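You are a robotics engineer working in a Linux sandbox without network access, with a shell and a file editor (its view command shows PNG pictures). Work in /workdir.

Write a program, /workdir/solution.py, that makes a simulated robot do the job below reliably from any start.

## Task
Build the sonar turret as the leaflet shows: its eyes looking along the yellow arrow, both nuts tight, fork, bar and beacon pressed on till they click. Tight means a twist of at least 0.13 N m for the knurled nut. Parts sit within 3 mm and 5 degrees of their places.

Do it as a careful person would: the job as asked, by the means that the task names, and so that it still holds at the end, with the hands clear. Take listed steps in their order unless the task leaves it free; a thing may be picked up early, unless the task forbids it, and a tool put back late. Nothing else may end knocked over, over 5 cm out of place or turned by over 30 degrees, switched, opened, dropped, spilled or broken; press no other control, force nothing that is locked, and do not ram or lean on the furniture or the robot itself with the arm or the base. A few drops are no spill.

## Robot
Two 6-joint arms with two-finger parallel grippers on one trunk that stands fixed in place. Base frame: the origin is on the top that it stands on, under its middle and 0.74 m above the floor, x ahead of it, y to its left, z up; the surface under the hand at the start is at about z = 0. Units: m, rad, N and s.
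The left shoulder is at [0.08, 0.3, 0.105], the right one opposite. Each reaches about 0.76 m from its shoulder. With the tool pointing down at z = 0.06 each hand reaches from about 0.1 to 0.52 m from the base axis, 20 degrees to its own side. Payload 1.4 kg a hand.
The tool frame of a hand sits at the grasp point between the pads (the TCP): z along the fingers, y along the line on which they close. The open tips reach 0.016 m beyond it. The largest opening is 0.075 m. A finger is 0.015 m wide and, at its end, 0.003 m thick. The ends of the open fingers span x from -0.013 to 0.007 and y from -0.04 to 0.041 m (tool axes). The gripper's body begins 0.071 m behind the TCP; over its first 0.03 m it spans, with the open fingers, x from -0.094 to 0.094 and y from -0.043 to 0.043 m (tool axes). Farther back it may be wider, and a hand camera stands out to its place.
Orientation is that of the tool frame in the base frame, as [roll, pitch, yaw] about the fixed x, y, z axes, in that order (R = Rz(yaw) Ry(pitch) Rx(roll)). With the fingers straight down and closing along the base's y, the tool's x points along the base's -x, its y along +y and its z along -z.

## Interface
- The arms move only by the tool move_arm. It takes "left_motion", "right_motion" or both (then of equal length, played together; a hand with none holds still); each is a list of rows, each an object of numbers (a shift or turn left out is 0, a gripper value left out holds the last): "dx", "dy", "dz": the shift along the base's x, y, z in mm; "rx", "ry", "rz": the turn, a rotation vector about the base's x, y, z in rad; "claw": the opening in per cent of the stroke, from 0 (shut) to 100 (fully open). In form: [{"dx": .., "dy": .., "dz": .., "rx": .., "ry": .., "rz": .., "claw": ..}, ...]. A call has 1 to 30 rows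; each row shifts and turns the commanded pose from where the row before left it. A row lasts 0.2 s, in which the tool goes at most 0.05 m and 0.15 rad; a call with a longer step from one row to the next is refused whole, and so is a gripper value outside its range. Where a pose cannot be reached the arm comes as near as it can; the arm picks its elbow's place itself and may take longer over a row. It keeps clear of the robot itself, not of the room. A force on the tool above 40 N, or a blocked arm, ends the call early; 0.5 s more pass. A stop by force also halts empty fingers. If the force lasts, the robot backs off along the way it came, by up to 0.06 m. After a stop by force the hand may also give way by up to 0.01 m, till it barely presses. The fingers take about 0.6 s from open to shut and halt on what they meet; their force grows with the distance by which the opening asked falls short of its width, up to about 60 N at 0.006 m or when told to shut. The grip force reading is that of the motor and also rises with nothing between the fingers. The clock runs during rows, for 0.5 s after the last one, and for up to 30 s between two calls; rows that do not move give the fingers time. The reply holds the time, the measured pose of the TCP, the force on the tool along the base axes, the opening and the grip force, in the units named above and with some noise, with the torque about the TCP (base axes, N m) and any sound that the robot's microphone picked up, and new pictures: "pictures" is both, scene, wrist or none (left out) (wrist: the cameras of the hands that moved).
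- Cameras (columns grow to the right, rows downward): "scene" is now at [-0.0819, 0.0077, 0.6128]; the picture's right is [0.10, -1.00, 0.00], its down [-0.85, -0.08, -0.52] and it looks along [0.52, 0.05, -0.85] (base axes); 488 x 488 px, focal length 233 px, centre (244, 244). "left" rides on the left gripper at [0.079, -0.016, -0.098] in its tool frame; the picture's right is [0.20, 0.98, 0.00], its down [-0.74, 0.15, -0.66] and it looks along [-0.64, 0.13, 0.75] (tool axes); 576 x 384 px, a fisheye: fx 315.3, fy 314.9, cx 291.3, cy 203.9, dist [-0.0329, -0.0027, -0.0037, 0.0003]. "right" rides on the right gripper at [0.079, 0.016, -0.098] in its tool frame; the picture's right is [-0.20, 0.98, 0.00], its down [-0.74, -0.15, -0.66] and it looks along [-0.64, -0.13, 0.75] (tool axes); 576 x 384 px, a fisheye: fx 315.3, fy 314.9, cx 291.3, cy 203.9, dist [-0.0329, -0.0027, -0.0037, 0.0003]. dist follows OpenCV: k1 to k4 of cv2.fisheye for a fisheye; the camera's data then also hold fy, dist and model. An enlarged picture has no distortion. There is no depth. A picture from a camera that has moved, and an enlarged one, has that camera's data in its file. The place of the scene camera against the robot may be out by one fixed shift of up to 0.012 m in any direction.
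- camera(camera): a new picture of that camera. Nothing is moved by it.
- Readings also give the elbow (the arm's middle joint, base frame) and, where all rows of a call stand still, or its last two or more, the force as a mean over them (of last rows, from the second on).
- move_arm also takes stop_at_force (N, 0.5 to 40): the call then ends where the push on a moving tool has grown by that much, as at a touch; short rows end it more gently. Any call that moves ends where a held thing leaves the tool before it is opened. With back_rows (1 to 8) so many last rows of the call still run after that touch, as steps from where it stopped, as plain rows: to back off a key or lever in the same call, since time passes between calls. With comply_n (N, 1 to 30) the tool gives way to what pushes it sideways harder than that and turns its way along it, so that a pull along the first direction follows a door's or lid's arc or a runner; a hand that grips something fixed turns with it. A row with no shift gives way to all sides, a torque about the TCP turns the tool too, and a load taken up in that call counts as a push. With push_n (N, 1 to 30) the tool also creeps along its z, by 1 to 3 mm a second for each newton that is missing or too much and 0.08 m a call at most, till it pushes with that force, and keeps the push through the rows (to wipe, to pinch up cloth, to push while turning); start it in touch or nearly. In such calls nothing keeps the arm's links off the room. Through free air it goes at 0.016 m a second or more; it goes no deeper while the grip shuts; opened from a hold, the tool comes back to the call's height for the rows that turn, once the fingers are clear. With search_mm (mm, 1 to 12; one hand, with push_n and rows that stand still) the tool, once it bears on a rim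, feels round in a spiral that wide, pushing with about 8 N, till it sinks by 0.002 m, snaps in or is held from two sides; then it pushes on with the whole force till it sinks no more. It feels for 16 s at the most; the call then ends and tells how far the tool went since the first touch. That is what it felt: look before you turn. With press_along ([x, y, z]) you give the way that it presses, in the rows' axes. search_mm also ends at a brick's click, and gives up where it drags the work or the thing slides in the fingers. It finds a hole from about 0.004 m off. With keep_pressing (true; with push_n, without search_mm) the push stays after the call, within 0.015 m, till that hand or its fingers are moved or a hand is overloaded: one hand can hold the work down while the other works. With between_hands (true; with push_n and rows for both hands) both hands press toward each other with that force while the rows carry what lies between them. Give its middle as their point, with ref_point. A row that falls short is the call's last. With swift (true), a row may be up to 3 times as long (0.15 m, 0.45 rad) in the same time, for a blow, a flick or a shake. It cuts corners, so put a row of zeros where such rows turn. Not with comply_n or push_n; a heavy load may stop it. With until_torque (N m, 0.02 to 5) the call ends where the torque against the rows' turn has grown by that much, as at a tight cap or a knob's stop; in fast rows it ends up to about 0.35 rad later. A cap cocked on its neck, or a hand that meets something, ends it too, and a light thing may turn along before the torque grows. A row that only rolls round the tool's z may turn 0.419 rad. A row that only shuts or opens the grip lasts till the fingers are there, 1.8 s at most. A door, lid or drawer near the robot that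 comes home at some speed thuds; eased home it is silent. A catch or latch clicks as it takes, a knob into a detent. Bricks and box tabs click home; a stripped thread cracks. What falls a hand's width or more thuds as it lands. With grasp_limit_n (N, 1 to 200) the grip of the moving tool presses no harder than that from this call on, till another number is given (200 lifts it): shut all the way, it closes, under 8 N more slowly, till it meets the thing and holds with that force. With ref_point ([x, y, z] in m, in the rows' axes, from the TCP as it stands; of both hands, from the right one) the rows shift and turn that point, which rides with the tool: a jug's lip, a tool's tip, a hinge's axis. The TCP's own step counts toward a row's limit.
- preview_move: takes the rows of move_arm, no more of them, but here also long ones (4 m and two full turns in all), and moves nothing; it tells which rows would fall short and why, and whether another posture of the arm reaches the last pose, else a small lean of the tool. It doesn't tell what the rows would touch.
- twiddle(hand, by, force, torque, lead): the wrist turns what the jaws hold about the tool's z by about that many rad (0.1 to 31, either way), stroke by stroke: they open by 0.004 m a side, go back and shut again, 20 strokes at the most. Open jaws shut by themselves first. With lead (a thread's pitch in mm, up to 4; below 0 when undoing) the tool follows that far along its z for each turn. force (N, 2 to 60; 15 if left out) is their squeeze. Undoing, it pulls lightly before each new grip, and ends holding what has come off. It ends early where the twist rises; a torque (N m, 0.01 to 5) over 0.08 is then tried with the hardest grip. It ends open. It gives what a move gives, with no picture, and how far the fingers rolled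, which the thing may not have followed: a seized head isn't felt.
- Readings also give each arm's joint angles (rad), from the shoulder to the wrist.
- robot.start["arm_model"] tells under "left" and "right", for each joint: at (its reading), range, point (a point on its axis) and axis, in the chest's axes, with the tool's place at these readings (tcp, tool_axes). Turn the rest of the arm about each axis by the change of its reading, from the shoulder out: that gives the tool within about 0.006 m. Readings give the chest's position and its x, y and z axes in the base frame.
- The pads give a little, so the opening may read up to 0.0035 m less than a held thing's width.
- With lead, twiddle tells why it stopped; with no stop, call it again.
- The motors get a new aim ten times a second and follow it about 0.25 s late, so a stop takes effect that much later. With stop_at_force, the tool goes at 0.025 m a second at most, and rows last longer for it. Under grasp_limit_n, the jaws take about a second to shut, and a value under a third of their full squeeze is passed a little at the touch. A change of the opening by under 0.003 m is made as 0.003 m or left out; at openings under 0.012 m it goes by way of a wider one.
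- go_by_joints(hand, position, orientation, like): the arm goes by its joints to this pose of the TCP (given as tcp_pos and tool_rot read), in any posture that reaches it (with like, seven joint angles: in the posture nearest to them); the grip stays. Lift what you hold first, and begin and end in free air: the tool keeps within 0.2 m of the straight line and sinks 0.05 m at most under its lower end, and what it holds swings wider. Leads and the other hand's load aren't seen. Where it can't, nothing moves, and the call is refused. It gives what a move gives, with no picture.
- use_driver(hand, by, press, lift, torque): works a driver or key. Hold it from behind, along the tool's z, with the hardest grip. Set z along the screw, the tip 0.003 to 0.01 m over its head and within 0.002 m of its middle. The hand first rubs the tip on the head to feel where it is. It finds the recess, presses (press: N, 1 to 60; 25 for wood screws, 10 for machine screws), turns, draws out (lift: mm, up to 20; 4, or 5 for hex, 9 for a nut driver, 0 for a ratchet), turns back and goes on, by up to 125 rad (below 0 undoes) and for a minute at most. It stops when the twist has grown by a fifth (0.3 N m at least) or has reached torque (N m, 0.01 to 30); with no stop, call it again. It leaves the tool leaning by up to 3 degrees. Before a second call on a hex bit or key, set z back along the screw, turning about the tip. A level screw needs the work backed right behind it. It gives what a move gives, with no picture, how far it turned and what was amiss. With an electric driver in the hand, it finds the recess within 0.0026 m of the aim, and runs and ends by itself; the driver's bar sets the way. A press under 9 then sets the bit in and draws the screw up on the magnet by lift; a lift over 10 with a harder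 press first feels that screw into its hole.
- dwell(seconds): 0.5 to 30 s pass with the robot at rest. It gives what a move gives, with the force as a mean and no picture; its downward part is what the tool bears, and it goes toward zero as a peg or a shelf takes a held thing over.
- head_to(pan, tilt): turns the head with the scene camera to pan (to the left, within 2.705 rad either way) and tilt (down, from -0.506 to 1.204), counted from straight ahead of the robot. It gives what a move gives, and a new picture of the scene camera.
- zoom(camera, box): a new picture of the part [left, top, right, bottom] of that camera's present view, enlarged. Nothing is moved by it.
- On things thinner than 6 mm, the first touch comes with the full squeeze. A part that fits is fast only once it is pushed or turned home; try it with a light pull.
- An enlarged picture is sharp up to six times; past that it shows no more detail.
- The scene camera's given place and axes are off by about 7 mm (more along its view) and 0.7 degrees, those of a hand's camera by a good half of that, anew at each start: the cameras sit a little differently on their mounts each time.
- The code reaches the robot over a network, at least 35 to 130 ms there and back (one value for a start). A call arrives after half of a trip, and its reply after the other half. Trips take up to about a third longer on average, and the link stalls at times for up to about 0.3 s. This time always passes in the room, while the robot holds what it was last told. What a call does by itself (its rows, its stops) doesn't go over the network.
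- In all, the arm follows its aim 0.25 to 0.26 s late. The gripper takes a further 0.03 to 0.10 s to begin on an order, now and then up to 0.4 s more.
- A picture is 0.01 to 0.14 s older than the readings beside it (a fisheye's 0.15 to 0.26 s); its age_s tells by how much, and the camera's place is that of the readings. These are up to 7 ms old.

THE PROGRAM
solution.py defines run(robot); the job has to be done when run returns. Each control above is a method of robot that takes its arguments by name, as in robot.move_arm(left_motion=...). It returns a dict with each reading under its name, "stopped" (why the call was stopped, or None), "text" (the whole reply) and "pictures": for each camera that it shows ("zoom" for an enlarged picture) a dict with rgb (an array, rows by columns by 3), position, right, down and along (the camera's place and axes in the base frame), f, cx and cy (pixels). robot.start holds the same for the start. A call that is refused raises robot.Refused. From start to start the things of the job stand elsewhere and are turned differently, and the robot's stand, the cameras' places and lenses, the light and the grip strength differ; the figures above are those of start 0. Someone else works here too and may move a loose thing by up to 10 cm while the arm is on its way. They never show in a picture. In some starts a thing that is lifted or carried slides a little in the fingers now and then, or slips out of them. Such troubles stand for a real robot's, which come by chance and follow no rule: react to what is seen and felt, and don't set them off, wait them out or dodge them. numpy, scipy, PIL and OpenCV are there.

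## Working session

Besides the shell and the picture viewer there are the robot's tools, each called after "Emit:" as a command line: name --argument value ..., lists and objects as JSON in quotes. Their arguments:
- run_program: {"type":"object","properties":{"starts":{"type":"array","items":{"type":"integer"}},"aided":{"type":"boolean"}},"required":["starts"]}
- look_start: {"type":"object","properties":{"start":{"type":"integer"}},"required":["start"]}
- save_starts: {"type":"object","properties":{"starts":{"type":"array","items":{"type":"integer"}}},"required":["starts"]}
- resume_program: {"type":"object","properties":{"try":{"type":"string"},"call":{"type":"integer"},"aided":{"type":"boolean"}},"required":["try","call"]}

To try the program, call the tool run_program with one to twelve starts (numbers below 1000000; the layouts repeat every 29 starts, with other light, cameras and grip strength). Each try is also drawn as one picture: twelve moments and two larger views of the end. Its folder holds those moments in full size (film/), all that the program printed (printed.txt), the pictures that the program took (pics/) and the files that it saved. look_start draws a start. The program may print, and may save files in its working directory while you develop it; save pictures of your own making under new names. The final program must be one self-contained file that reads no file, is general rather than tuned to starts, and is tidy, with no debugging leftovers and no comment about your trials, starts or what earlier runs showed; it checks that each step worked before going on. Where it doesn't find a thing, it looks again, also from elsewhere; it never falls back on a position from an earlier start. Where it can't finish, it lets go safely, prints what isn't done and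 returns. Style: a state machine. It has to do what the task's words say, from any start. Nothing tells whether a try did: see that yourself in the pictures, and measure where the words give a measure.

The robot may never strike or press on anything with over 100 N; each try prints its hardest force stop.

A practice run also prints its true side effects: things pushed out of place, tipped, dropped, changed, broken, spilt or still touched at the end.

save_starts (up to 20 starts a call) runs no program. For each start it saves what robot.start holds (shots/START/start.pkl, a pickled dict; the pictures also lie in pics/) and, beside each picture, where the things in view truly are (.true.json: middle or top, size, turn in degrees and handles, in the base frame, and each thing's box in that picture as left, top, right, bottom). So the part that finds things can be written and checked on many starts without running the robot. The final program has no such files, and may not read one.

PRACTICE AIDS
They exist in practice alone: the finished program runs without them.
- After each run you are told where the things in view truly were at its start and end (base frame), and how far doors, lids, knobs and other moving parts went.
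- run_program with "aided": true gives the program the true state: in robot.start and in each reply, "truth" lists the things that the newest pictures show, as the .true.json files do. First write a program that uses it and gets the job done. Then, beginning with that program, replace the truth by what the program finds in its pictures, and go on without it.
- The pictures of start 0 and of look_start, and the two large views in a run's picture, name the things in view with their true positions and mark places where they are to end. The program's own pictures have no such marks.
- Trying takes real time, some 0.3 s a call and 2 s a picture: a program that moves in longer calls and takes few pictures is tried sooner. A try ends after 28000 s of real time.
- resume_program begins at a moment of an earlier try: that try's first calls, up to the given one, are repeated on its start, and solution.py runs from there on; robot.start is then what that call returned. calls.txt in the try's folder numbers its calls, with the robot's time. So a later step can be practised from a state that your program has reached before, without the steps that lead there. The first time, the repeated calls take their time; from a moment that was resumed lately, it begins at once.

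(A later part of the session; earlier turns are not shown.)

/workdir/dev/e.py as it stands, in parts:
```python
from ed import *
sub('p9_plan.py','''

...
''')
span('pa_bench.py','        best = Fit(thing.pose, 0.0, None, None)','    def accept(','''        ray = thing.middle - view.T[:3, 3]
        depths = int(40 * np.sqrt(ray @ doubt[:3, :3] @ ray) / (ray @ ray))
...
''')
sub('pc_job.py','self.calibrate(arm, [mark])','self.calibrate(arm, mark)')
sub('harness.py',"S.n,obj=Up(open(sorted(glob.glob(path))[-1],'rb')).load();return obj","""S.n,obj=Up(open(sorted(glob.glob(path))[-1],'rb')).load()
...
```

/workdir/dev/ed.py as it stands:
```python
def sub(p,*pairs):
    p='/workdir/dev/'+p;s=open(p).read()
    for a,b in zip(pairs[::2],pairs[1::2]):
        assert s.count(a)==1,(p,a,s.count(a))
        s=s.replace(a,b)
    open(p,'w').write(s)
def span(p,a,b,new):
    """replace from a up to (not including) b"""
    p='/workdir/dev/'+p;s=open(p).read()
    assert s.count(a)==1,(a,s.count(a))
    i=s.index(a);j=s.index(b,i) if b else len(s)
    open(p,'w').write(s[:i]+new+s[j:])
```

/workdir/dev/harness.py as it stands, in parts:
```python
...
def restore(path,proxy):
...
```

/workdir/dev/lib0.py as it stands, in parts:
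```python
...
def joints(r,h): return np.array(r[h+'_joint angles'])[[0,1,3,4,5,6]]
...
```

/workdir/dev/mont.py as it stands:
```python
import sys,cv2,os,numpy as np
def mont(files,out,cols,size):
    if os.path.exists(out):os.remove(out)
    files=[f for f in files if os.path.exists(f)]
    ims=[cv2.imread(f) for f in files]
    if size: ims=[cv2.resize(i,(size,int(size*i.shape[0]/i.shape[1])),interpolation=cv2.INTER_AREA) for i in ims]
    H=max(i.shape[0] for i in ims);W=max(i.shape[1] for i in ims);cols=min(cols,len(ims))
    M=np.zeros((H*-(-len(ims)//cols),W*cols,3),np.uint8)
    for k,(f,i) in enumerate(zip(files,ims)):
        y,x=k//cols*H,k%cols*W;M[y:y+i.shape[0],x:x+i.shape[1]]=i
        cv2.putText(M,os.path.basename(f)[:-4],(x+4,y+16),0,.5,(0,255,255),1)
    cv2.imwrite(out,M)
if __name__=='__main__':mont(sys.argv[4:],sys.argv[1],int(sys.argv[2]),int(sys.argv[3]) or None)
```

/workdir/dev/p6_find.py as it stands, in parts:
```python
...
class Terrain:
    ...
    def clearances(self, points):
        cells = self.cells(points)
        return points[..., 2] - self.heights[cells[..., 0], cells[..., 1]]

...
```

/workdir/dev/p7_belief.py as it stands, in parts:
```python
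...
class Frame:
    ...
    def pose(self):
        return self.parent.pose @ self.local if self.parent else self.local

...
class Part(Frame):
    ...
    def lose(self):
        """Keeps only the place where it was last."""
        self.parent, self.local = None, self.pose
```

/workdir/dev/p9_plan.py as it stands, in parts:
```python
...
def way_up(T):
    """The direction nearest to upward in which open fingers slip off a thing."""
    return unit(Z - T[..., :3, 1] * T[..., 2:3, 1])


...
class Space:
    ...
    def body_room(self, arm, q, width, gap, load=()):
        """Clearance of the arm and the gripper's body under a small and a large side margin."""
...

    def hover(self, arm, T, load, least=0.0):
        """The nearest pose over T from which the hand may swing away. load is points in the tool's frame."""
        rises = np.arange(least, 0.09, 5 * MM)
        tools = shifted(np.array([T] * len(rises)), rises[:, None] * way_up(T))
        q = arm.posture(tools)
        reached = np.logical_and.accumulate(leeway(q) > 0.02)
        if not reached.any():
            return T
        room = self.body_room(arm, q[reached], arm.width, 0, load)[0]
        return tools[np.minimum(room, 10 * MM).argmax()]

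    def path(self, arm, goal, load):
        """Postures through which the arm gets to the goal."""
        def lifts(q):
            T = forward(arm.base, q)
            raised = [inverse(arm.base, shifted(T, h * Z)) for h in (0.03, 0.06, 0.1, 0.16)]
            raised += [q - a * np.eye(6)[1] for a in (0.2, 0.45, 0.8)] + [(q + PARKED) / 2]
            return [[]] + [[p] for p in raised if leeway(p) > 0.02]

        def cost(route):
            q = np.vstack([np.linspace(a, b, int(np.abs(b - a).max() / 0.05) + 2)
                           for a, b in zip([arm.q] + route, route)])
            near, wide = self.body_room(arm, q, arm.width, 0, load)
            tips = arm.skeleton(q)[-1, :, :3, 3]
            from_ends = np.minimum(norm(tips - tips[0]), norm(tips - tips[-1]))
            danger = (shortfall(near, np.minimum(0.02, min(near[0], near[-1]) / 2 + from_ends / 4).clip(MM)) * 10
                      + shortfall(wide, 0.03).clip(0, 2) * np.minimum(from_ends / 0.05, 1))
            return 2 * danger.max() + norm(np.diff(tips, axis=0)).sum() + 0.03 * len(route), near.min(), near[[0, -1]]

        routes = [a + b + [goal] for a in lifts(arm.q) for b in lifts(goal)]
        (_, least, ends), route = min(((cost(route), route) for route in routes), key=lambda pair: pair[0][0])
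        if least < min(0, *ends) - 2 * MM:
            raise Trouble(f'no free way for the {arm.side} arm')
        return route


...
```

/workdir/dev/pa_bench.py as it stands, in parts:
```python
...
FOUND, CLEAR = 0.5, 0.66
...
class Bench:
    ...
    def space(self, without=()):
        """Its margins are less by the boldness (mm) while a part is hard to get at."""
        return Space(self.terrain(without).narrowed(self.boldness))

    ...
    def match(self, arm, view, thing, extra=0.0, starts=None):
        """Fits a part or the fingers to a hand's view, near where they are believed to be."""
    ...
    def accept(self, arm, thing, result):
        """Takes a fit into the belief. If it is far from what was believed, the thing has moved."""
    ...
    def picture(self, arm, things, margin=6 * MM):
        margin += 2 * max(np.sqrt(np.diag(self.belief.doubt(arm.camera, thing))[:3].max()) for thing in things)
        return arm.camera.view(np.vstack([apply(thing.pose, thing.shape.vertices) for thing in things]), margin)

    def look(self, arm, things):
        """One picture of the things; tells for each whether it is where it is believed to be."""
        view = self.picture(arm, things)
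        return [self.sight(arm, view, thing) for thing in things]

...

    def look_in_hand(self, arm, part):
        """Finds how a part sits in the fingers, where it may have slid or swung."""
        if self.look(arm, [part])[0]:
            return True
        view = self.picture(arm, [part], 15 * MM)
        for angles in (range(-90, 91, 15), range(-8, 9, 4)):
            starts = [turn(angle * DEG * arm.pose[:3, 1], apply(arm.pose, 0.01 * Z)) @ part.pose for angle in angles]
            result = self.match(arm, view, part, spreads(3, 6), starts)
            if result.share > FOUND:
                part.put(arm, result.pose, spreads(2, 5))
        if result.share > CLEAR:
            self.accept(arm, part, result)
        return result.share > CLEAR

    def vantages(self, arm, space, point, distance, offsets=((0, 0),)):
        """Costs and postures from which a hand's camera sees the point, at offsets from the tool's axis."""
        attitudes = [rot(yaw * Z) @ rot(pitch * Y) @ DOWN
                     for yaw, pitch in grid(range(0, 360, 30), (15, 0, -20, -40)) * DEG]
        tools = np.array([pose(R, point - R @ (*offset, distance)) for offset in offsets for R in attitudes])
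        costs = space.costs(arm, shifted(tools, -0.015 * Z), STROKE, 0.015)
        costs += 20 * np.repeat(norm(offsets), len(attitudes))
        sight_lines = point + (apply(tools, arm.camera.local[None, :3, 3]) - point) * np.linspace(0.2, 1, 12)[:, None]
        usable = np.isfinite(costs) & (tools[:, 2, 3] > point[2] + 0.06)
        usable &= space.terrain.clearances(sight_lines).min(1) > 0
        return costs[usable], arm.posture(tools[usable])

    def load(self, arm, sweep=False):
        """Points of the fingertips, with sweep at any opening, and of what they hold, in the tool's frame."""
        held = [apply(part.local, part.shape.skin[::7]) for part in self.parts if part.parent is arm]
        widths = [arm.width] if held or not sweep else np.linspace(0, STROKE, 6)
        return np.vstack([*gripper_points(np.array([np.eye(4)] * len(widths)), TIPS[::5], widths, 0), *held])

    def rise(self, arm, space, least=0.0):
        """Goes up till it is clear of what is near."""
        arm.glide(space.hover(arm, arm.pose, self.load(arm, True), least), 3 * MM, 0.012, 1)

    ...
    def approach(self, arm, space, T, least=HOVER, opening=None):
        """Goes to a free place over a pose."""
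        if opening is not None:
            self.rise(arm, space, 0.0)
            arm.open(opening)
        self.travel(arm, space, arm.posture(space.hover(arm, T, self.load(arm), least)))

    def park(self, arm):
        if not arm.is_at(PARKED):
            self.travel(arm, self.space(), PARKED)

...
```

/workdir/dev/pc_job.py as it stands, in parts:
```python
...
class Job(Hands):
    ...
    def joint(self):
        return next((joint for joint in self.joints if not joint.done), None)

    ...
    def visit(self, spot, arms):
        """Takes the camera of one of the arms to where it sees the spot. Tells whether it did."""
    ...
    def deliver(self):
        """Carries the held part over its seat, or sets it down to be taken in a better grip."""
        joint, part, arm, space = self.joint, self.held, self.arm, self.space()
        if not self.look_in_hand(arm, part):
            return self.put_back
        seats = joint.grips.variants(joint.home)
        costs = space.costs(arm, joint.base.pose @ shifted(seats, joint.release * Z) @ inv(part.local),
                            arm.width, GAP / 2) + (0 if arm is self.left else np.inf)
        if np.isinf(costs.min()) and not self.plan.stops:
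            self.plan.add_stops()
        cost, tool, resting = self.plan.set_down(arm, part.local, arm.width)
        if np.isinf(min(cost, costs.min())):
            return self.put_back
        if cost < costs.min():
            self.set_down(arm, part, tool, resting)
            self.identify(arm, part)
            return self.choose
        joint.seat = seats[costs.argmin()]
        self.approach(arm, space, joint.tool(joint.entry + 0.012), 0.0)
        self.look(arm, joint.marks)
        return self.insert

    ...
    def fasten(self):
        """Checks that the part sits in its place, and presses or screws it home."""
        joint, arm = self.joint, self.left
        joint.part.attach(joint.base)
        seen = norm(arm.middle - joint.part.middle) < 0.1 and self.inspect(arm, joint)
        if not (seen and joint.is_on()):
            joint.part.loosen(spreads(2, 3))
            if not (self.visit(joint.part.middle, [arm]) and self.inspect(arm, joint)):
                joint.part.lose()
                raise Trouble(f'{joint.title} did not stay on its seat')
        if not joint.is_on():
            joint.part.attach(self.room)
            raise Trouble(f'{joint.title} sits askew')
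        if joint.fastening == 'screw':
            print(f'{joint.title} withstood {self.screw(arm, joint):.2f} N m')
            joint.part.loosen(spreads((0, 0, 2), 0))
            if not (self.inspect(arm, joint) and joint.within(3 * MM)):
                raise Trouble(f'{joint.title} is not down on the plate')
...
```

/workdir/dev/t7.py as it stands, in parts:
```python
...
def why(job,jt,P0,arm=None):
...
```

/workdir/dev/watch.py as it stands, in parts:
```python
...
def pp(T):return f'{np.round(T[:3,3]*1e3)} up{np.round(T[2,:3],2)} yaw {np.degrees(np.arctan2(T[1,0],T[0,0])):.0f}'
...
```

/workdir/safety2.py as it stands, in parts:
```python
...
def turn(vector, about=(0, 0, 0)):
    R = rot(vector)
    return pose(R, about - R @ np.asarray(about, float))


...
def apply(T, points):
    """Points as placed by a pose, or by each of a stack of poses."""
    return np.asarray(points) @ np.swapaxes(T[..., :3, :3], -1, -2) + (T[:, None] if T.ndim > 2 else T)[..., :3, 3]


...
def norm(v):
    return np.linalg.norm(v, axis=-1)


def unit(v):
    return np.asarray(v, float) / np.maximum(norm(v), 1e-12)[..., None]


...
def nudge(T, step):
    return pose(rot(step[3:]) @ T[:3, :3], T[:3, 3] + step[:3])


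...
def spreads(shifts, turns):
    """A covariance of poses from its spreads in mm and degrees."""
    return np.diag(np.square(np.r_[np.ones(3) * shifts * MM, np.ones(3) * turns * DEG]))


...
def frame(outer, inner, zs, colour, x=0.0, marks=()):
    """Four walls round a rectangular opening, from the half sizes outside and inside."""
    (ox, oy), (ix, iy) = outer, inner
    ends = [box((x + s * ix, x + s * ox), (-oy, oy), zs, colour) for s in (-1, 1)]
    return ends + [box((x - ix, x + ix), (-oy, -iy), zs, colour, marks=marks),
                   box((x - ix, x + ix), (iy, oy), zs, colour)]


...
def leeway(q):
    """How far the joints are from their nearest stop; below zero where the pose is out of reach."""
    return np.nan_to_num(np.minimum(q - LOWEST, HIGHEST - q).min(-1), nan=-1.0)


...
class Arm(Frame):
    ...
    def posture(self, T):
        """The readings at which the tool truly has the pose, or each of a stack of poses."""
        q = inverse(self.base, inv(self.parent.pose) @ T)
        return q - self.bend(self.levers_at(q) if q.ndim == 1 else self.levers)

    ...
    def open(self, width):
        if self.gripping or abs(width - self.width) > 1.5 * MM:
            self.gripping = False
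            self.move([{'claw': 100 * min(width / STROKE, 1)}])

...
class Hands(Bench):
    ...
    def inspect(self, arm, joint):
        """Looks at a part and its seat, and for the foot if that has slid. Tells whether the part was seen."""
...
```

```bash
cd /workdir; cat lg.sh m.sh fm.sh; W=170 ./lg.sh 060_start7 | awk -F'[][]' '$2>=440 && $2<=540' | cut -c1-170 | head -80
```

```text
#!/bin/bash
# lg.sh [run] : compact log
d=$(ls -d /workdir/runs/${1:-*}* | tail -1); sed -e 's/ doubt.*//' -e 's/np.int64//g' -e 's/  */ /g' -e 's/\(\.[0-9][0-9]\)[0-9]*/\1/g' -e 's/\[ /[/g' $d/log.txt | cut -c1-${W:-170}
m () 
{ 
    awk -F'[][]' -v a=$2 -v b=$3 '$2>=a && $2<=b' runs/$1/motion.txt | sed -e 's/  */ /g' -e 's/"[a-z]* joints allow[^"]*"//' | cut -c1-${4:-330}
}
#!/bin/bash
# fm.sh run cols size pattern...
r=$1;c=$2;s=$3;shift 3
f=();for p in "$@"; do f+=($(ls /workdir/runs/$r/fits/$p)); done
python /workdir/dev/mont.py /workdir/pics/m.png $c $s "${f[@]}"
[441] see foot 0.79 e [-0.43 0.34 0.21 -0.01 -0.26 0.37]
[441] see plate 0.84 e [0.02 0.4 -0.22 -0.41 -0.48 -0.32]
[441] see nut 0.81 e [-0.47 0.32 -0.44 -0.1 0.1 -0.96]
[441] inspect True [-0.07 -0.01 -0.25 -0.11 -0.2 0. ]
[445] twist 0.23 roll -0.05
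[446] twist 0.29 roll 0.04
[447] twist 0.23 roll 0.14
[448] twist 0.17 roll 0.24
[449] twist 0.08 roll 0.35
[452] PRINT the second nut withstood 0.29 N m
[453] see foot 0.83 e [-0.55 0.54 0.39 -0.1 0. -0.15]
[453] see plate 0.96 e [-0.19 0.05 1.05 -0.29 -0.58 -0.03]
[453] see nut 0.82 e [-0.26 0.18 0.11 -0.12 0.16 0.51]
[453] inspect True [-0.05 -0.03 -0.52 -0.14 -0.13 0. ]
[454] see foot 0.85 e [-0.18 0.07 0.02 -0.21 0.02 0. ]
[454] see plate 0.95 e [-0.13 0.06 0.5 -0.13 -0.57 0.08]
[454] see nut 0.82 e [-0.32 0.09 0.06 0.06 -0.04 -0.44]
[454] inspect True [-0.21 0.05 -0.04 0.02 -0.01 0. ]
[454] checkpoint fork
[454] == fetch the fork t=748 cpu=47
[454] plan 12.96 left (6, 39) toolz [-0.36 0.1 -0.93] stops 36
[457] see fork 0.81 e [-0.99 -0.53 4.1 -1.81 -5.4 -1.42]
[457] identify fork True [95. 197. 7.] up[0. 0.99 0.12] yaw 75
[457] == fetch the fork t=754 cpu=49
[457] plan 13.37 left (6, 40) toolz [-0.38 0.11 -0.92] stops 36
[459] see fork 0.84 e [-0.24 0.25 1.39 0.26 0.98 0.21]
[459] identify fork True [95. 197. 8.] up[0. 0.99 0.11] yaw 75
[462] see fork 0.81 e [-0.42 0.35 0.79 0.23 0.49 0.08]
[466] shut 57.1/57.8
[467] == deliver the fork t=765 cpu=50
[468] see fork 0.78 e [-0.11 -0.1 1.2 0.07 0.29 0.11]
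[468] set_down fork [104. 546. 9.] up[0. 1. -0.07] yaw -60 toolz [0.38 0.22 -0.9 ]
[476] see fork 0.88 e [1.16 1.35 2.83 0.9 1.11 -0.74]
[476] identify fork True [105. 546. 9.] up[-0.02 1. -0.06] yaw -61
[476] == fetch the fork t=781 cpu=51
[476] plan 6.80 left (6, 6) toolz [0.65 0.38 -0.67] stops 36
[481] see fork 0.78 e [0.29 -0.35 -0.05 0.4 -0.6 0.06]
[481] identify fork True [106. 546. 9.] up[-0.02 1. -0.07] yaw -61
[483] see fork 0.80 e [-0.83 0.06 0.37 0.07 -0. 0.21]
[486] shut 57.1/57.8
[487] == deliver the fork t=798 cpu=53
[488] see fork 0.76 e [0.15 0.01 0.21 0.03 0.04 0.23]
[490] see foot 0.77 e [-0.56 -1.54 1.85 -0.41 0.39 -0.34]
[490] see servo 0.71 e [0.09 0.17 -0.29 -0.08 0.06 0.07]
[490] == insert the fork t=805 cpu=54
[490] offer toolz [0.01 -0.7 -0.72] q [0.59 0.21 0.41 1.47 -0.6 -0.83]
[492] see foot 0.81 e [0.44 0.13 0.31 0.08 -0.14 -0.09]
[492] see servo 0.54 e [-0.05 0.06 -0.03 0.02 0.12 0.12]
[492] see fork 0.77 e [0.03 0.05 0.13 0.11 -0.17 0.04]
[492] inspect True [-0.19 1.1 14.71 0.01 0.14 -0.21]
[494] wiggle [0.32 0.2 1.08 -0.28 0.15 -0.35]
[495] see foot 0.81 e [-0.41 0.11 -0.48 0.14 0.17 -0.05]
[495] see servo 0.48 e [0.19 -0.08 -0.12 0. 0.09 0.05]
[495] see fork 0.59 e [-0.01 -1. 1.09 -0.17 0.2 0.12]
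[495] inspect True [0.57 -0.97 2.49 -0.47 0.24 -0.19]
[498] == fasten the fork t=818 cpu=55
[499] see foot 0.80 e [-0.38 -1.11 1.09 -0.17 -0.07 -0.18]
[499] see servo 0.49 e [0.27 0.04 -0.22 -0.02 0.02 0.02]
[499] see fork 0.79 e [0.44 -1.6 0.92 1.09 0.13 -1.3 ]
[499] inspect True [0.38 -0.94 2.4 0.87 0.11 -1.27]
[501] move_arm {} stopped in row 3 (left hand): the held thing left the tool; the commanded pose is now the measured one []
[501] PRINT fasten: the left arm was stopped: stopped in row 3 (left hand): the held thing left the tool; the commanded pose is now the measured one
[501] == recover the fork t=822 cpu=55
[502] == fasten the fork t=823 cpu=55
[503] see foot 0.82 e [-0.4 -0.09 -0.36 0.34 -0.06 0.11]
[503] see servo 0.70 e [0.1 0.21 0.02 -0.19 0.06 0.04]
[503] see fork 0.29 e [-0.13 0.08 0.08 -0.6 -0.08 -0.17]
[503] inspect False [0.4 -0.92 2.41 0.84 0.12 -1.29]
[505] see foot 0.96 e [0.02 0.14 -0.23 0.06 0.19 0.01]
[505] see servo 0.64 e [0.15 -0.03 0. 0.08 0.12 -0.24]
[505] see fork 0.28 e [-1.78 -3.02 -0.58 0.47 -0.22 -0.3 ]
[505] inspect False [0.38 -0.91 2.4 0.83 0.09 -1.28]
[505] PRINT fasten: the fork did not stay on its seat
[505] == recover the fork t=829 cpu=56
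[507] == search the fork t=832 cpu=56
[516] find fork [322. 291. 25.] up[-0.74 -0.01 0.68] yaw 33
[516] find sensor [124. 271. 13.] up[0.04 1. 0.02] yaw -13
[516] find bar [387. 402. 11.] up[0. -0.01 1. ] yaw 89
[516] find beacon [111. 34. 11.] up[0.2 0.97 -0.11] yaw -157
[516] == fetch the fork t=835 cpu=59
```

```bash
cd /workdir; . ./m.sh; m 060_start7 478 512 230; cat dev/p7_belief.py
```

```text
[478] l n1 t784.1 q [ 1.96 -0.19 0.91 0.81 -0.46 -1.73] off [-0.3 0.6 1. 0.3 0. 0. ] w70.0 F [-1.6, 0.7, -0.7] []
[480] l n32 t792.3 q [ 1.87 -0.31 0.89 0.75 -0.79 1.24] off [-0.3 1.7 2.6 0.2 0.3 0. ] w70.0 F [-0.2, 0.0, 0.8] []
[482] l n3 t793.7 q [ 1.88 -0.26 0.97 0.63 -0.8 1.25] off [ 0.4 -1. -0.4 0. 0.2 -0.1] w70.0 F [0.2, -0.1, 0.8] []
[484] l n2 t794.9 q [ 1.89 -0.24 0.98 0.6 -0.81 1.25] off [-0.6 0.6 0.4 -0.1 -0.3 0.2] w70.0 F [0.2, -0.5, 0.5] []
[485] l n2 t795.8 q [ 1.88 -0.22 1. 0.56 -0.81 1.25] off [ 0.3 -0.3 -0.6 0. -0.2 -0. ] w70.0 F [0.0, 0.3, -0.4] []
[486] l n1 t797.0 q [ 1.88 -0.23 1.01 0.56 -0.81 1.25] off [ 0. -0.5 -0.9 0.1 0.1 0. ] w57.1 F [-0.1, 1.3, -0.1] []
[487] l n3 t798.3 q [ 1.88 -0.27 0.95 0.67 -0.8 1.25] off [ 0.4 -1.7 -2.5 -0.6 -0.1 -0. ] w57.1 F [1.0, 1.1, -1.7] []
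[489] l n25 t804.7 q [ 0.59 0.21 0.41 1.47 -0.6 -0.83] off [-1.2 0.6 2.5 0.4 -0.4 -0.5] w57.1 F [-0.7, 0.4, -0.2] []
[491] l n2 t806.0 q [ 0.59 0.24 0.41 1.46 -0.6 -0.83] off [ 0.2 1.2 -1.2 -0.1 0.2 -0.3] w57.1 F [-0.7, -0.6, -0.4] []
[493] l n2 t807.4 q [ 0.58 0.24 0.42 1.44 -0.61 -0.84] off [ 0.4 0.2 -0.1 0.3 0.2 0.3] w57.1 F [-0.3, 0.7, -0.7] []
[494] l n29 t813.9 q [ 0.58 0.26 0.44 1.41 -0.61 -0.83] off [ 0.5 -2.9 4.4 -1.8 0.4 0.3] w57.1 F [1.0, 0.7, 1.3] []
[496] l n4 t815.6 q [ 0.58 0.27 0.44 1.41 -0.61 -0.82] off [-0.3 -0.6 0.2 -0.3 -0. 0. ] w57.1 F [0.8, -0.8, 0.5] []
[497] l n1 t816.6 q [ 0.58 0.26 0.44 1.41 -0.61 -0.82] off [-0.4 -0.6 0.3 -0.3 0.1 0.1] w65.0 F [-0.4, 0.3, -0.4] []
[498] l n4 t818.1 q [ 0.58 0.23 0.38 1.51 -0.61 -0.83] off [ 0.4 -0.5 -1.5 -0.1 0.2 -0.1] w65.0 F [0.0, 1.0, -1.0] []
[500] l n1 t820.1 q [ 0.58 0.23 0.38 1.51 -0.61 -0.83] off [-0.1 0.2 1. 0.1 -0.1 0.1] w56.9 F [-1.1, -0.5, 0.0] []
[501] l n13 t822.4 q [ 0.58 0.04 0.38 1.5 -0.61 -0.83] off [0. 0. 0. 0. 0. 0.] w9.5 F [0.0, 1.0, -0.3] [, 'stopped in row 3 (left hand): the held thing left the tool; the commanded pose is now the measured one']
[502] l n2 t823.4 q [ 0.58 0.04 0.38 1.5 -0.61 -0.83] off [0. 0. 0. 0. 0. 0.] w9.5 F [-0.4, 0.9, 0.2] []
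[504] l n20 t828.8 q [ 0.54 -0.65 0.54 1.32 -0.58 0.91] off [-0.3 -0.3 1.7 0.1 0. 0.2] w9.5 F [0.3, -0.3, 0.7] []
[506] l n2 t830.2 q [ 0.54 -0.65 0.55 1.32 -0.58 0.91] off [ 0. 0. -0.1 0. 0. 0. ] w9.5 F [0.3, -0.1, 0.8] []
[507] l n3 t831.5 q [ 0.54 -0.63 0.46 1.38 -0.58 0.92] off [-0.1 0.2 -2.1 0.1 -0.1 -0.1] w9.5 F [-0.3, -1.1, -1.0] []
[508] l n13 t834.9 q [ 0.02 -0.37 -0.82 1.18 -0.03 0. ] off [ 0.1 -0.2 -2.2 0.2 -0. -0.4] w9.5 F [0.2, 0.6, -1.8] []
from p6_find import *


# ---------------------------------------------------------------- what is believed about all poses

class Belief:
    """A Kalman filter over the errors of all frames: the arms, the cameras and the parts."""

    def __init__(self):
        self.frames, self.P = [], np.zeros((0, 0))

    def add(self, frame, covariance):
        self.frames.append(frame)
        self.P = block_diag(self.P, covariance)
        return slice(len(self.P) - len(covariance), len(self.P))

    def doubt(self, base, frame):
        """The covariance of a frame's pose against another's, in the room's axes."""
        H = frame.slope(frame.middle) - base.slope(frame.middle)
        return H @ self.P @ H.T

    def measure(self, base, frame, T, noise, rest=0.0):
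        """Takes in that the frame stands at T, nudged by rest, if base is where it is believed."""
        relative = inv(base.pose) @ T @ shift(frame.pivot)
        applied = np.zeros(len(self.P))
        for _ in range(3):
            H = frame.slope(frame.middle) - base.slope(frame.middle)
            gain = np.linalg.solve(H @ self.P @ H.T + noise, H @ self.P).T
            error = difference(base.pose @ relative, frame.pose @ shift(frame.pivot)) + rest
            step = gain @ (error + H @ applied) - applied
            applied += step
            for each in self.frames:
                each.correct(step[each.slots])
        kept = np.eye(len(self.P)) - gain @ H
        self.P = kept @ self.P @ kept.T + gain @ noise @ gain.T


class Frame:
    """An uncertain pose that rides on a parent frame. Its errors count in its own axes, about its pivot."""

    def __init__(self, belief, parent, local, covariance, pivot=ORIGIN):
        self.belief, self.parent, self.local, self.pivot = belief, parent, local, pivot
        self.slots = belief.add(self, covariance)

    @property
    def pose(self):
        return self.parent.pose @ self.local if self.parent else self.local

    @property
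    def known(self):
        return True

    @property
    def middle(self):
        return apply(self.pose, self.pivot)

    def own_slope(self, point):
        R = self.pose[:3, :3]
        return np.block([[R, np.cross(R.T, point - self.middle).T], [0 * R, R]])

    def slope(self, point):
        """How a point of the frame shifts, and the frame turns, with each of the belief's errors."""
        H = self.parent.slope(point) if self.parent else np.zeros((6, len(self.belief.P)))
        H[:, self.slots] += self.own_slope(point)
        return H

    def correct(self, step):
        self.local = self.local @ shift(step[:3]) @ turn(step[3:], self.pivot)

    def loosen(self, covariance):
        """Adds doubt, given in the room's axes."""
        back = self.own_slope(self.middle).T
        self.belief.P[self.slots, self.slots] += back @ covariance @ back.T

    def attach(self, parent):
        """Lets it ride on another frame from where it is."""
        before, T = self.slope(self.middle), self.pose
        self.parent, self.local = parent, inv(parent.pose) @ T
        change = np.eye(len(self.belief.P))
        change[self.slots] += self.own_slope(self.middle).T @ (before - self.slope(self.middle))
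        self.belief.P = change @ self.belief.P @ change.T

    def put(self, parent, T, covariance):
        """Forgets where it was."""
        self.parent, self.local = parent, inv(parent.pose) @ T
        self.belief.P[self.slots] = self.belief.P[:, self.slots] = 0
        self.loosen(covariance)


class Part(Frame):
    def __init__(self, belief, name):
        self.name, self.kind, self.shape, self.examined = name, KINDS[name], SHAPES[name], False
        super().__init__(belief, None, np.eye(4), spreads(0, 0), self.shape.centre)

    @property
    def known(self):
        return bool(self.parent) and self.parent.known

    def put(self, parent, T, covariance):
        super().put(parent, T, covariance)
        self.examined = False

    def lose(self):
        """Keeps only the place where it was last."""
        self.parent, self.local = None, self.pose
```

```bash
cd /workdir/dev; cat ed.py; cat p1_geom.py; cat watch.py | head -150; cat t8.py
```

```text
def sub(p,*pairs):
    p='/workdir/dev/'+p;s=open(p).read()
    for a,b in zip(pairs[::2],pairs[1::2]):
        assert s.count(a)==1,(p,a,s.count(a))
        s=s.replace(a,b)
    open(p,'w').write(s)
def span(p,a,b,new):
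    """replace from a up to (not including) b"""
    p='/workdir/dev/'+p;s=open(p).read()
    assert s.count(a)==1,(a,s.count(a))
    i=s.index(a);j=s.index(b,i) if b else len(s)
    open(p,'w').write(s[:i]+new+s[j:])
import collections
import copy
import functools
import itertools

import cv2
import numpy as np
from scipy.linalg import block_diag
from scipy.spatial import ConvexHull
from scipy.spatial.transform import Rotation

MM = 0.001
DEG = np.pi / 180
X, Y, Z = np.eye(3)


# ---------------------------------------------------------------- rigid motions

def rot(vector):
    return cv2.Rodrigues(np.asarray(vector, float))[0]


def rotvec(R):
    return Rotation.from_matrix(R[:3, :3]).as_rotvec()


def pose(R=None, p=(0, 0, 0)):
    T = np.eye(4)
    if R is not None:
        T[:3, :3] = R
    T[:3, 3] = p
    return T


def shift(p):
    return pose(None, p)


def turn(vector, about=(0, 0, 0)):
    R = rot(vector)
    return pose(R, about - R @ np.asarray(about, float))


def inv(T):
    return pose(T[:3, :3].T, -T[:3, :3].T @ T[:3, 3])


def apply(T, points):
    """Points as placed by a pose, or by each of a stack of poses."""
    return np.asarray(points) @ np.swapaxes(T[..., :3, :3], -1, -2) + (T[:, None] if T.ndim > 2 else T)[..., :3, 3]


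def shifted(T, step):
    T = T.copy()
    T[..., :3, 3] += step
    return T


def norm(v):
    return np.linalg.norm(v, axis=-1)


def unit(v):
    return np.asarray(v, float) / np.maximum(norm(v), 1e-12)[..., None]


def angle_between(a, b):
    return np.arccos(np.clip(unit(a) @ unit(b), -1, 1))


def swing(a, b):
    """The shortest turn that takes direction a to direction b, as a rotation vector."""
    axis = np.cross(a, b)
    if norm(axis) < 1e-9:
        axis = np.cross(a, X if abs(a[0]) < 0.9 else Y)
    return unit(axis) * angle_between(a, b)


def difference(A, B):
    """Shift and rotation vector that take pose B to pose A."""
    return np.r_[A[:3, 3] - B[:3, 3], rotvec(A[:3, :3] @ B[:3, :3].T)]


def nudge(T, step):
    return pose(rot(step[3:]) @ T[:3, :3], T[:3, 3] + step[:3])


def grid(*axes):
    return np.array(list(itertools.product(*axes)), float)


def spreads(shifts, turns):
    """A covariance of poses from its spreads in mm and degrees."""
    return np.diag(np.square(np.r_[np.ones(3) * shifts * MM, np.ones(3) * turns * DEG]))
"""dev: runs the Job with logging"""
import functools,traceback,builtins
from harness import *
import pc_job,pb_hands,p9_plan,pa_bench
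from pc_job import *
cv2.setNumThreads(1)
def wrap(cls,name,before=None,after=None):
    f=getattr(cls,name)
    @functools.wraps(f)
    def g(self,*a,**k):
        if before:before(self,*a,**k)
        r=f(self,*a,**k)
        if after:after(self,r,*a,**k)
        return r
    setattr(cls,name,g)
def clock():return getattr(S,'r',{}).get('clock',0)
def pp(T):return f'{np.round(T[:3,3]*1e3)} up{np.round(T[2,:3],2)} yaw {np.degrees(np.arctan2(T[1,0],T[0,0])):.0f}'
for n in 'wake measure search settle fetch dislodge deliver put_back insert fasten recover give_up finish'.split():
    wrap(Job,n,lambda s,n=n:log(f'== {n} {s.joint and s.joint.title} t={clock():.0f} cpu={time.process_time():.0f}'))
def ck(s):
    if s.joint and not s.held and s.joint.part.parent is not s.joint.base and getattr(S,'ckj',None) is not s.joint and s.calibrated:
        S.ckj=s.joint;save(s,s.joint.part.name)
wrap(Job,'choose',ck)
def best(s,r):
    if getattr(S,'lastplan',None)!=(id(s),len(s.stops)) and (s.stops or r[0]<=REGRIP_COST+1):S.lastplan=(id(s),len(s.stops));log(f'plan {r[0]:.2f} {r[1].side}',tuple(map(int,r[2])),'toolz',r[3][:3,2],'stops',len(s.stops))
wrap(Plan,'best',None,best)
wrap(Bench,'find',None,lambda s,r,view,parts,*a,**k:[log('  find',p.name,pp(p.pose) if p in r else 'NOT FOUND') for p in parts])
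wrap(Bench,'survey',lambda s,v:cv2.imwrite(f'survey{S.n:03d}.jpg',v.rgb[...,::-1]))
def lr(s,r,arm,parts,point):
    os.makedirs('fits',exist_ok=True)
wrap(Bench,'identify',None,lambda s,r,arm,p:log('  identify',p.name,r,pp(p.pose)))
wrap(Arm,'shut',None,lambda s,r,f,w:log(f'  shut {s.width*1e3:.1f}/{w*1e3:.1f}') if f!=NUT_GRIP else None)
wrap(Hands,'set_down',lambda s,arm,p,tool,T:log('  set_down',p.name,pp(T),'toolz',tool[:3,2]))
wrap(Hands,'shove',lambda s,arm,p,tool,end:log('  shove',p.name,difference(end,tool)*U,'toolz',tool[:3,2]))
wrap(Hands,'wiggle',None,lambda s,r,arm,j,*a,**k:log('  wiggle',j.offset()*U))
wrap(Hands,'inspect',None,lambda s,r,arm,j:log('  inspect',r,j.offset()*U))
wrap(Hands,'offer',lambda s,arm,j:log('  offer toolz',arm.pose[:3,2],'q',arm.q))
def tr(s,r,poses,forces,point,**k):
    if s.gripping and abs(s.width-.019)<.002 and abs(s.q[5])<.7 and np.allclose(forces[0],forces[-1]):log(f"  twist {r[s.side+'_ft_torque'][2]:.2f} roll {s.q[5]:.2f}")
wrap(Arm,'trace',None,tr)
def pr(s,r,T,force=ORIGIN,point=ORIGIN,pace=0):
    if norm(force)>3:log(f'  press {norm(force):.0f}',difference(s.pose,T)[:3]*1e3,r.get(s.side+'_mean force'))
wrap(Arm,'press',None,pr)
MOT=open('motion.txt','a',buffering=1)
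_play=Arm.play
def play(s,rows,**k):
    try:return _play(s,rows,**k)
    finally:
        r=s.link.reply
        extra=[l for l in r['text'].split('\n') if l.split(':')[0] not in s.link.robot.start and 'mean force' not in l and l.strip()]
        print(f'[{S.n}] {s.side[0]} n{len(rows)} t{r["clock"]:.1f} q',s.q,'off',np.round(difference(s.read_pose,s.command)*U,1),f'w{s.width*1e3:.1f}','F',r[s.side+'_contact_force'],extra,file=MOT)
Arm.play=play
pc_job.print=lambda *a:(log('PRINT',*a),builtins.print(*a))
def go(robot,resume=None):
    try:
        if resume:
            job=restore(resume,Proxy(robot));S.r=robot.start;S.ckj=job.joint
            for arm in job.arms:arm.read(robot.start);arm.command=arm.read_pose
            job.wake=job.choose
        else:job=Job(Proxy(robot))
        job.run()
        log('END',clock())
    except Exception:
        log('CRASH',traceback.format_exc()[-900:])
"""simulate a series of shoves"""
from t7 import *
def fix(job):
    job.ground=Terrain(usable=job.ground.usable)
    for shape in (BOARD, HOLDERS, RISERS):job.ground.stamp(shape, job.board)
    job.boldness=0
    for p in job.parts:p.examined=False
    return job
def sim(job,jt,T,n=7):
    part=jt.part;job.boldness=0
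    for k in range(n):
        part.put(job.room,job.ground.narrowed(4).rest(part.shape,T),spreads(1,1));T=part.pose
        space=job.space([part]);t0=time.time()
        placing = jt.grips.rate(space, job.left, jt.place(jt.release), GAP / 2)[0]
        plan=Plan(jt.grips, space, {job.left: placing, job.right: placing + np.inf},T)
        c,arm,grip,tool=plan.best()
        print(' at',np.round(part.middle*1e3),'board',np.round(apply(inv(job.board),part.middle)*1e3),f'plan {c:.1f}',arm.side,tuple(map(int,grip)),tool[:3,2])
        if np.isfinite(c):return
        c,arm,a,b=plan.shove(job.space(),T)
        if c>DETOUR_COST and job.boldness<4:job.boldness+=2;print('  bolder');continue
        if arm is None:print('  none');return
        way=difference(b,a)[:3];print(f'  shove {c:.1f}',arm.side,way*1e3,a[:3,2],f'{time.time()-t0:.0f}s')
        T=shifted(T,way-unit(way)*SHOVE_GAP/2)
if __name__=='__main__':
  w=sys.argv[1]
  if 'a' in w:
    job=fix(restore('/workdir/runs/059_start28/ck_034*',None));job.foot.put(job.room,pose(rot(-135*DEG*Z),at(319,361,3)*MM),spreads(1,1))
    for d in ((0,0),(5,0),(-5,0),(0,5),(0,-5),(15,0),(0,-15)):print(d);sim(job,job.joints[0],lying(0,(624+d[0],148+d[1],10),(0,1,0),151))
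  if 'b' in w:
    job=fix(restore('/workdir/runs/059_start51/ck_262*',None))
    for d in ((-234,156),(-237,161),(-235,150),(-230,152),(-228,160),(-240,148)):print(d);sim(job,job.joints[3],pose(rot(np.pi*X),apply(job.board,at(*d,12)*MM)))
  if 'c' in w:
    job=fix(restore('/workdir/runs/059_start7/ck_493*',None));print(job.stand.pose[:3,3])
    for d in ((0,0),(-4,0),(-8,3),(2,6),(-4,-10),(-6,10)):print(d);sim(job,job.joints[5],lying(0,(128+d[0],263+d[1],2),(0,1,0.06),-12))
```

```bash
cd /workdir/dev; PYTHONPATH=. python - <<'EOF'
from ed import *
span('p9_plan.py','    def hover(self, arm, T, load, least=0.0):','    def path(self','''    def hover(self, arm, T, load, least=0.0):
        """The nearest pose over T from which the hand may swing away. load is points in the tool's frame.
        Where a joint's stop bars the straight way up, the tool leans (rad per m) as it rises."""
        aside, options = unit(np.cross(Z, T[:3, 3] - apply(arm.parent.pose, arm.base))), [(-np.inf, T)]
        for lean in (0, -2, 2, -4, 4):
            tools = np.array([nudge(T, rise * np.r_[way_up(T), lean * aside]) for rise in np.arange(least, 0.09, 0.005)])
            q = arm.posture(tools)
            reached = np.logical_and.accumulate(leeway(q) > 0.02)
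            if reached.any():
                room = np.minimum(self.body_room(arm, q[reached], arm.width, 0, load)[0], 10 * MM)
                options.append((room.max() - abs(lean) * MM, tools[room.argmax()]))
        return max(options, key=lambda option: option[0])[1]

''')
span('pa_bench.py','    def look_in_hand(self','    def vantages(','''    def look_turned(self, arm, part, axis, point):
        """Looks at a part that may have slid, or turned about an axis through the point. Tells whether it was seen."""
        if self.look(arm, [part])[0]:
            return True
        view = self.picture(arm, [part], 15 * MM)
        for angles in (range(-90, 91, 15), range(-8, 9, 4)):
            starts = [turn(angle * DEG * axis, point) @ part.pose for angle in angles]
            result = self.match(arm, view, part, spreads(3, 6), starts)
            if result.share > FOUND:
                part.put(part.parent, result.pose, spreads(2, 5))
        if result.share > CLEAR:
            self.accept(arm, part, result)
        return result.share > CLEAR

''')
sub('pa_bench.py','''        """Goes to a free place over a pose."""
        if opening is not None:
            self.rise(arm, space, 0.0)
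            arm.open(opening)
''','''        """Goes to a free place over a pose. The opening is set where nothing is between the fingers."""
        if opening is not None:
            self.rise(arm, space)
            if space.close.clearances(apply(arm.pose, self.load(arm, True))).min() < 0:
                self.park(arm)
            arm.open(opening)
''')
sub('pc_job.py','''        if not self.look_in_hand(arm, part):''','''        if not self.look_turned(arm, part, arm.pose[:3, 1], apply(arm.pose, 0.01 * Z)):''',
'''            if not (self.visit(joint.part.middle, [arm]) and self.inspect(arm, joint)):
                joint.part.lose()
''','''            if not (self.visit(joint.part.middle, [arm]) and (
                    self.inspect(arm, joint) or self.look_turned(arm, joint.part, joint.up, joint.part.middle))):
                joint.part.lose()
''')
EOF
cat t7.py | head -40; ls ../runs/060_start51/ ../runs/060_start7; W=200 ../lg.sh 060_start51 | awk -F'[][]' '$2>=250 && $2<=300' | grep -v 'see \|twist'
```

```text
"""why is there no grip? args: ck, part index, x y z, up, yaw"""
import sys,os;sys.path.insert(0,'/workdir/dev');os.chdir('/tmp')
from watch import *
def why(job,jt,P0,arm=None):
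    arm=arm or job.left;space=job.space([jt.part]);B=inv(job.board)
    poses,widths,c0=jt.grips.table
    T=(jt.grips.variants(P0)[:,None,None]@poses)
    ok=np.broadcast_to(np.isfinite(c0),T.shape[:3]);W=np.broadcast_to(widths,T.shape[:3])[ok];idx=np.argwhere(ok);T=T[ok]
    m=(T[:,2,2]<-.2)&(np.abs(T[:,2,1])<.7);T,W,idx=T[m],W[m],idx[m]
    q=arm.posture(T);m=np.minimum(leeway(q),leeway(arm.posture(shifted(T,.015*Z))))>0.04;T,W,idx,q=T[m],W[m],idx[m],q[m]
    tips=gripper_points(T,TIPS,W,GAP);tc=np.minimum(space.tight.clearances(tips),space.tight.clearances(tips+12*MM*way_up(T)[:,None]))
    P=gripper_points(T,BODY,W,GAP);cl=space.near.clearances(P);room=space.body_room(arm,q,W,GAP)[0]
    print('middle in board',apply(B,apply(P0,jt.part.shape.centre))*1e3,'reachable',len(T),'tips ok',(tc.min(1)>.3e-3).sum(),'body ok',(room>2e-3).sum(),'both',((tc.min(1)>.3e-3)&(room>2e-3)).sum())
    for k in np.argsort(-np.minimum(tc.min(1),room-2e-3))[:10]:
        i=cl[k].argmin();j=tc[k].argmin()
        print(idx[k],'z',T[k,:3,2],'q',q[k],f'tips {tc[k,j]*1e3:.1f}',np.round(apply(B,tips[k,j])*1e3),f'body {room[k]*1e3:.0f} {cl[k,i]*1e3:.0f}',np.round(BODY[i,:3]*1e3),np.round(apply(B,P[k,i])*1e3))
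def lying(kind,p,up,yaw):
    R=rot(swing(np.array(up,float),Z));R=rot((yaw*DEG-np.arctan2(R[1,0],R[0,0]))*Z)@R
    return pose(R,np.array(p)*MM)
if __name__=='__main__':
    job=restore('/workdir/runs/059_start28/ck_034*',None);job.foot.lose();print(pp(job.board),job.stand.pose[:3,3])
    why(job,job.joints[0],lying(0,(624,148,3),(0,1,0),151))
    job=restore('/workdir/runs/059_start51/ck_262*',None);print(pp(job.board),job.stand.pose[:3,3])
    why(job,job.joints[3],pose(rot(np.pi*X),at(640,147,11)*MM))
../runs/060_start51/:
calls.txt
ck_033_servo.pkl
ck_084_plate.pkl
ck_109_nut.pkl
ck_259_nut.pkl
film
film.png
fits
log.txt
motion.txt
pics
printed.txt
solution.py
survey010.jpg
survey040.jpg
survey275.jpg
survey289.jpg
survey303.jpg
survey317.jpg
survey337.jpg
survey351.jpg
survey365.jpg
survey388.jpg
survey430.jpg
survey467.jpg

../runs/060_start7:
calls.txt
ck_034_servo.pkl
ck_141_plate.pkl
ck_164_nut.pkl
ck_309_nut.pkl
ck_454_fork.pkl
film
film.png
fits
log.txt
motion.txt
pics
printed.txt
solution.py
survey011.jpg
survey042.jpg
survey077.jpg
survey516.jpg
survey529.jpg
survey542.jpg
survey555.jpg
survey568.jpg
survey580.jpg
survey596.jpg
survey609.jpg
survey622.jpg
survey643.jpg
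survey656.jpg
survey669.jpg
survey682.jpg
survey695.jpg
survey708.jpg
survey720.jpg
survey732.jpg
survey744.jpg
survey756.jpg
[257] PRINT the first nut withstood 0.32 N m
[258] inspect True [-0.63 -0.01 -1.21 -0.11 0.23 0. ]
[259] inspect True [0.15 -0.16 -0.01 -0.06 -0.1 0. ]
[259] checkpoint nut
[259] == fetch the second nut t=428 cpu=26
[259] plan 9.22 left (12, 17) toolz [0.31 -0.68 -0.66] stops 39
[263] find nut [698. 103. 12.] up[-0.01 -0.01 -1. ] yaw 180
[264] identify nut True [699. 102. 12.] up[-0.02 -0.02 -1. ] yaw 180
[264] == fetch the second nut t=438 cpu=32
[264] plan inf left (0, 0) toolz [-0.02 0.02 1. ] stops 39
[264] == dislodge the second nut t=438 cpu=36
[264] == fetch the second nut t=438 cpu=37
[264] plan inf left (0, 0) toolz [-0.02 0.02 1. ] stops 39
[264] == dislodge the second nut t=438 cpu=42
[264] == fetch the second nut t=438 cpu=42
[264] plan inf left (0, 0) toolz [-0.02 0.02 1. ] stops 39
[264] == dislodge the second nut t=438 cpu=47
[264] PRINT dislodge: there is no way to take the second nut
[264] == recover the second nut t=438 cpu=48
[266] == search the second nut t=458 cpu=48
[275] find nut NOT FOUND
[275] find fork [186. 40. 20.] up[0.03 1. -0.06] yaw -63
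[275] find sensor [326. 227. 11.] up[-0.01 0.39 0.92] yaw 7
[275] find bar [160. 122. 1.] up[-0.01 -0.02 1. ] yaw 91
[275] find beacon [151. -42. 21.] up[0.08 1. -0.05] yaw 59
[275] find nut NOT FOUND
[277] find nut [698. 102. 13.] up[0.02 0.08 -1. ] yaw -179
[277] == fetch the second nut t=471 cpu=51
[277] plan inf left (0, 0) toolz [0.02 -0.08 1. ] stops 39
[277] == dislodge the second nut t=471 cpu=56
[279] identify nut True [697. 103. 12.] up[-0. 0.01 -1. ] yaw -179
[279] == fetch the second nut t=477 cpu=56
[279] plan inf left (0, 0) toolz [-0. -0.01 1. ] stops 39
[279] == dislodge the second nut t=477 cpu=61
[279] PRINT dislodge: there is no way to take the second nut
[279] == recover the second nut t=477 cpu=62
[281] == search the second nut t=485 cpu=62
[289] find nut NOT FOUND
[289] find fork [186. 40. 20.] up[0.03 1. -0.06] yaw -63
[289] find sensor [326. 227. 11.] up[-0.01 0.39 0.92] yaw 7
[289] find bar [160. 122. 1.] up[-0.01 -0.02 1. ] yaw 91
[289] find beacon [151. -42. 21.] up[0.08 1. -0.05] yaw 59
[289] find nut NOT FOUND
[291] find nut [694. 103. 0.] up[-0.03 0.02 1. ] yaw -1
[291] == fetch the second nut t=497 cpu=64
[291] plan inf left (0, 0) toolz [-0.03 0.02 -1. ] stops 39
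[291] == dislodge the second nut t=497 cpu=69
[293] identify nut True [696. 103. 12.] up[-0. -0.01 -1. ] yaw 1
[293] == fetch the second nut t=503 cpu=70
[293] plan inf left (0, 0) toolz [0. -0.01 1. ] stops 39
[293] == dislodge the second nut t=503 cpu=74
[293] PRINT dislodge: there is no way to take the second nut
[293] == recover the second nut t=503 cpu=75
[295] == search the second nut t=511 cpu=75
```

```bash
cd /workdir/dev; cat > t9.py <<'EOF'
from t7 import *
job=restore('/workdir/runs/060_start51/ck_259*',None);print(pp(job.board),job.stand.pose[:3,3])
jt=job.joints[3];part=jt.part
T=pose(rot(np.pi*X),at(698,103,12)*MM);part.put(job.room,T,spreads(1,1))
print('board',apply(inv(job.board),part.middle)*1e3,'r',norm((part.middle-apply(job.stand.pose,job.left.base))[:2]),norm((part.middle-apply(job.stand.pose,job.right.base))[:2]))
why(job,jt,T);why(job,jt,T,job.right)
EOF
OMP_NUM_THREADS=1 python t9.py; ls ../runs/060_start51/fits | awk -F_ '$1>=261 && $1<=265'
```

```text
[359.  83.  -0.] up[ 0. -0.  1.] yaw -135 [ 0.02  0.01 -0.  ]
board [-252.02  227.74    6.  ] r 0.6535640266177422 0.7360955697168898
middle in board [-252.02  227.74    6.  ] reachable 420 tips ok 136 body ok 0 both 0
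[ 4 13 15] z [ 0.46 -0.8  -0.38] q [-0.15  1.05 -0.5   0.04 -0.8   0.5 ] tips 1.0 [-267.  231.    1.] body -41 -41 [ 101.   32. -102.] [-322.   96.  -41.]
[16 12 15] z [ 0.46 -0.8  -0.38] q [-0.15  1.05 -0.5   0.04 -0.8   0.5 ] tips 1.0 [-267.  231.    1.] body -41 -41 [ 101.   32. -102.] [-322.   96.  -41.]
[16  8 15] z [ 0.46 -0.8  -0.38] q [-0.14  1.05 -0.48  0.03 -0.8   0.5 ] tips -0.7 [-268.  228.   -1.] body -43 -43 [ 101.   32. -102.] [-323.   93.  -43.]
[ 4  9 15] z [ 0.46 -0.8  -0.38] q [-0.14  1.05 -0.48  0.03 -0.8   0.5 ] tips -0.7 [-268.  228.   -1.] body -43 -43 [ 101.   32. -102.] [-323.   93.  -43.]
[16  6 15] z [ 0.46 -0.8  -0.38] q [-0.15  1.05 -0.49  0.03 -0.8   0.5 ] tips -1.5 [-268.  230.   -1.] body -44 -44 [ 101.   32. -102.] [-322.   94.  -44.]
[ 4  7 15] z [ 0.46 -0.8  -0.38] q [-0.15  1.05 -0.49  0.03 -0.8   0.5 ] tips -1.5 [-268.  230.   -1.] body -44 -44 [ 101.   32. -102.] [-322.   94.  -44.]
[ 4 13 16] z [ 0.43 -0.75 -0.5 ] q [-0.17  1.11 -0.72  0.35 -0.72  0.59] tips 1.1 [-267.  230.    1.] body -46 -46 [-85. -26. -49.] [-215.  205.  114.]
[16 12 16] z [ 0.43 -0.75 -0.5 ] q [-0.17  1.11 -0.72  0.35 -0.72  0.59] tips 1.1 [-267.  230.    1.] body -46 -46 [-85. -26. -49.] [-215.  205.  114.]
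[16 10 16] z [ 0.43 -0.75 -0.5 ] q [-0.17  1.12 -0.73  0.35 -0.72  0.59] tips 0.4 [-267.  232.    0.] body -47 -47 [-74. -26. -49.] [-216.  201.  103.]
[ 4 11 16] z [ 0.43 -0.75 -0.5 ] q [-0.17  1.12 -0.73  0.35 -0.72  0.59] tips 0.4 [-267.  232.    0.] body -47 -47 [-74. -26. -49.] [-216.  201.  103.]
middle in board [-252.02  227.74    6.  ] reachable 104 tips ok 30 body ok 0 both 0
[ 0 13 14] z [ 0.97 -0.   -0.26] q [ 0.71  1.48 -1.23  0.07 -0.68  0.22] tips 0.9 [-263.  217.    1.] body -179 -179 [  6. -13. -22.] [-206.  222.   11.]
[12 12 14] z [ 0.97  0.   -0.26] q [ 0.71  1.48 -1.23  0.07 -0.68  0.22] tips 0.9 [-263.  217.    1.] body -179 -179 [  6. -13. -22.] [-206.  222.   11.]
[12  8 14] z [ 0.97  0.   -0.26] q [ 0.72  1.43 -1.11  0.01 -0.69  0.22] tips -172.6 [-211.  223.    7.] body -181 -181 [  6. -13. -22.] [-204.  219.    9.]
[ 0  9 14] z [ 0.97 -0.   -0.26] q [ 0.72  1.43 -1.11  0.01 -0.69  0.22] tips -172.6 [-211.  223.    7.] body -181 -181 [  6. -13. -22.] [-204.  219.    9.]
[ 0  7 14] z [ 0.97 -0.   -0.26] q [ 0.71  1.45 -1.16  0.03 -0.68  0.22] tips -1.7 [-262.  216.   -2.] body -181 -181 [  6. -13. -22.] [-205.  221.    9.]
[12  6 14] z [ 0.97  0.   -0.26] q [ 0.71  1.45 -1.16  0.03 -0.68  0.22] tips -1.7 [-262.  216.   -2.] body -181 -181 [  6. -13. -22.] [-205.  221.    9.]
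[23  9 14] z [ 0.93  0.25 -0.26] q [ 0.65  1.22 -0.68 -0.28 -0.38  0.11] tips -192.6 [-211.  234.    7.] body -201 -201 [  6. -13. -22.] [-203.  232.    9.]
[11  8 14] z [ 0.93  0.25 -0.26] q [ 0.65  1.22 -0.68 -0.28 -0.38  0.11] tips -192.6 [-211.  234.    7.] body -201 -201 [  6. -13. -22.] [-203.  232.    9.]
[23 13 15] z [ 0.89  0.24 -0.38] q [ 0.64  1.32 -1.01  0.09 -0.35  0.15] tips 1.0 [-259.  214.    1.] body -204 -204 [  6. -13. -22.] [-207.  234.   16.]
[11 12 15] z [ 0.89  0.24 -0.38] q [ 0.64  1.32 -1.01  0.09 -0.35  0.15] tips 1.0 [-259.  214.    1.] body -204 -204 [  6. -13. -22.] [-207.  234.   16.]
262_7nut.jpg
262_7nut.pk
264_8nut.jpg
```

```bash
cd /workdir; ls runs/060_start51/pics | head -400 | tr '\n' ' ' | cut -c1-300; python dev/mont.py pics/m.png 2 640 runs/060_start51/survey040.jpg runs/060_start51/survey275.jpg runs/060_start51/fits/264_8nut.jpg runs/060_start51/pics/$(ls runs/060_start51/pics | grep png | grep scene | sed -n 2p)
```

```text
000_left.json 000_left.png 000_right.json 000_right.png 000_scene.json 000_scene.png 004_scene.json 004_scene.png 005_zoom.json 005_zoom.png 006_zoom.json 006_zoom.png 007_zoom.json 007_zoom.png 008_zoom.json 008_zoom.png 009_zoom.json 009_zoom.png 010_zoom.json 010_zoom.png 011_zoom.json 011_zoom.p
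```

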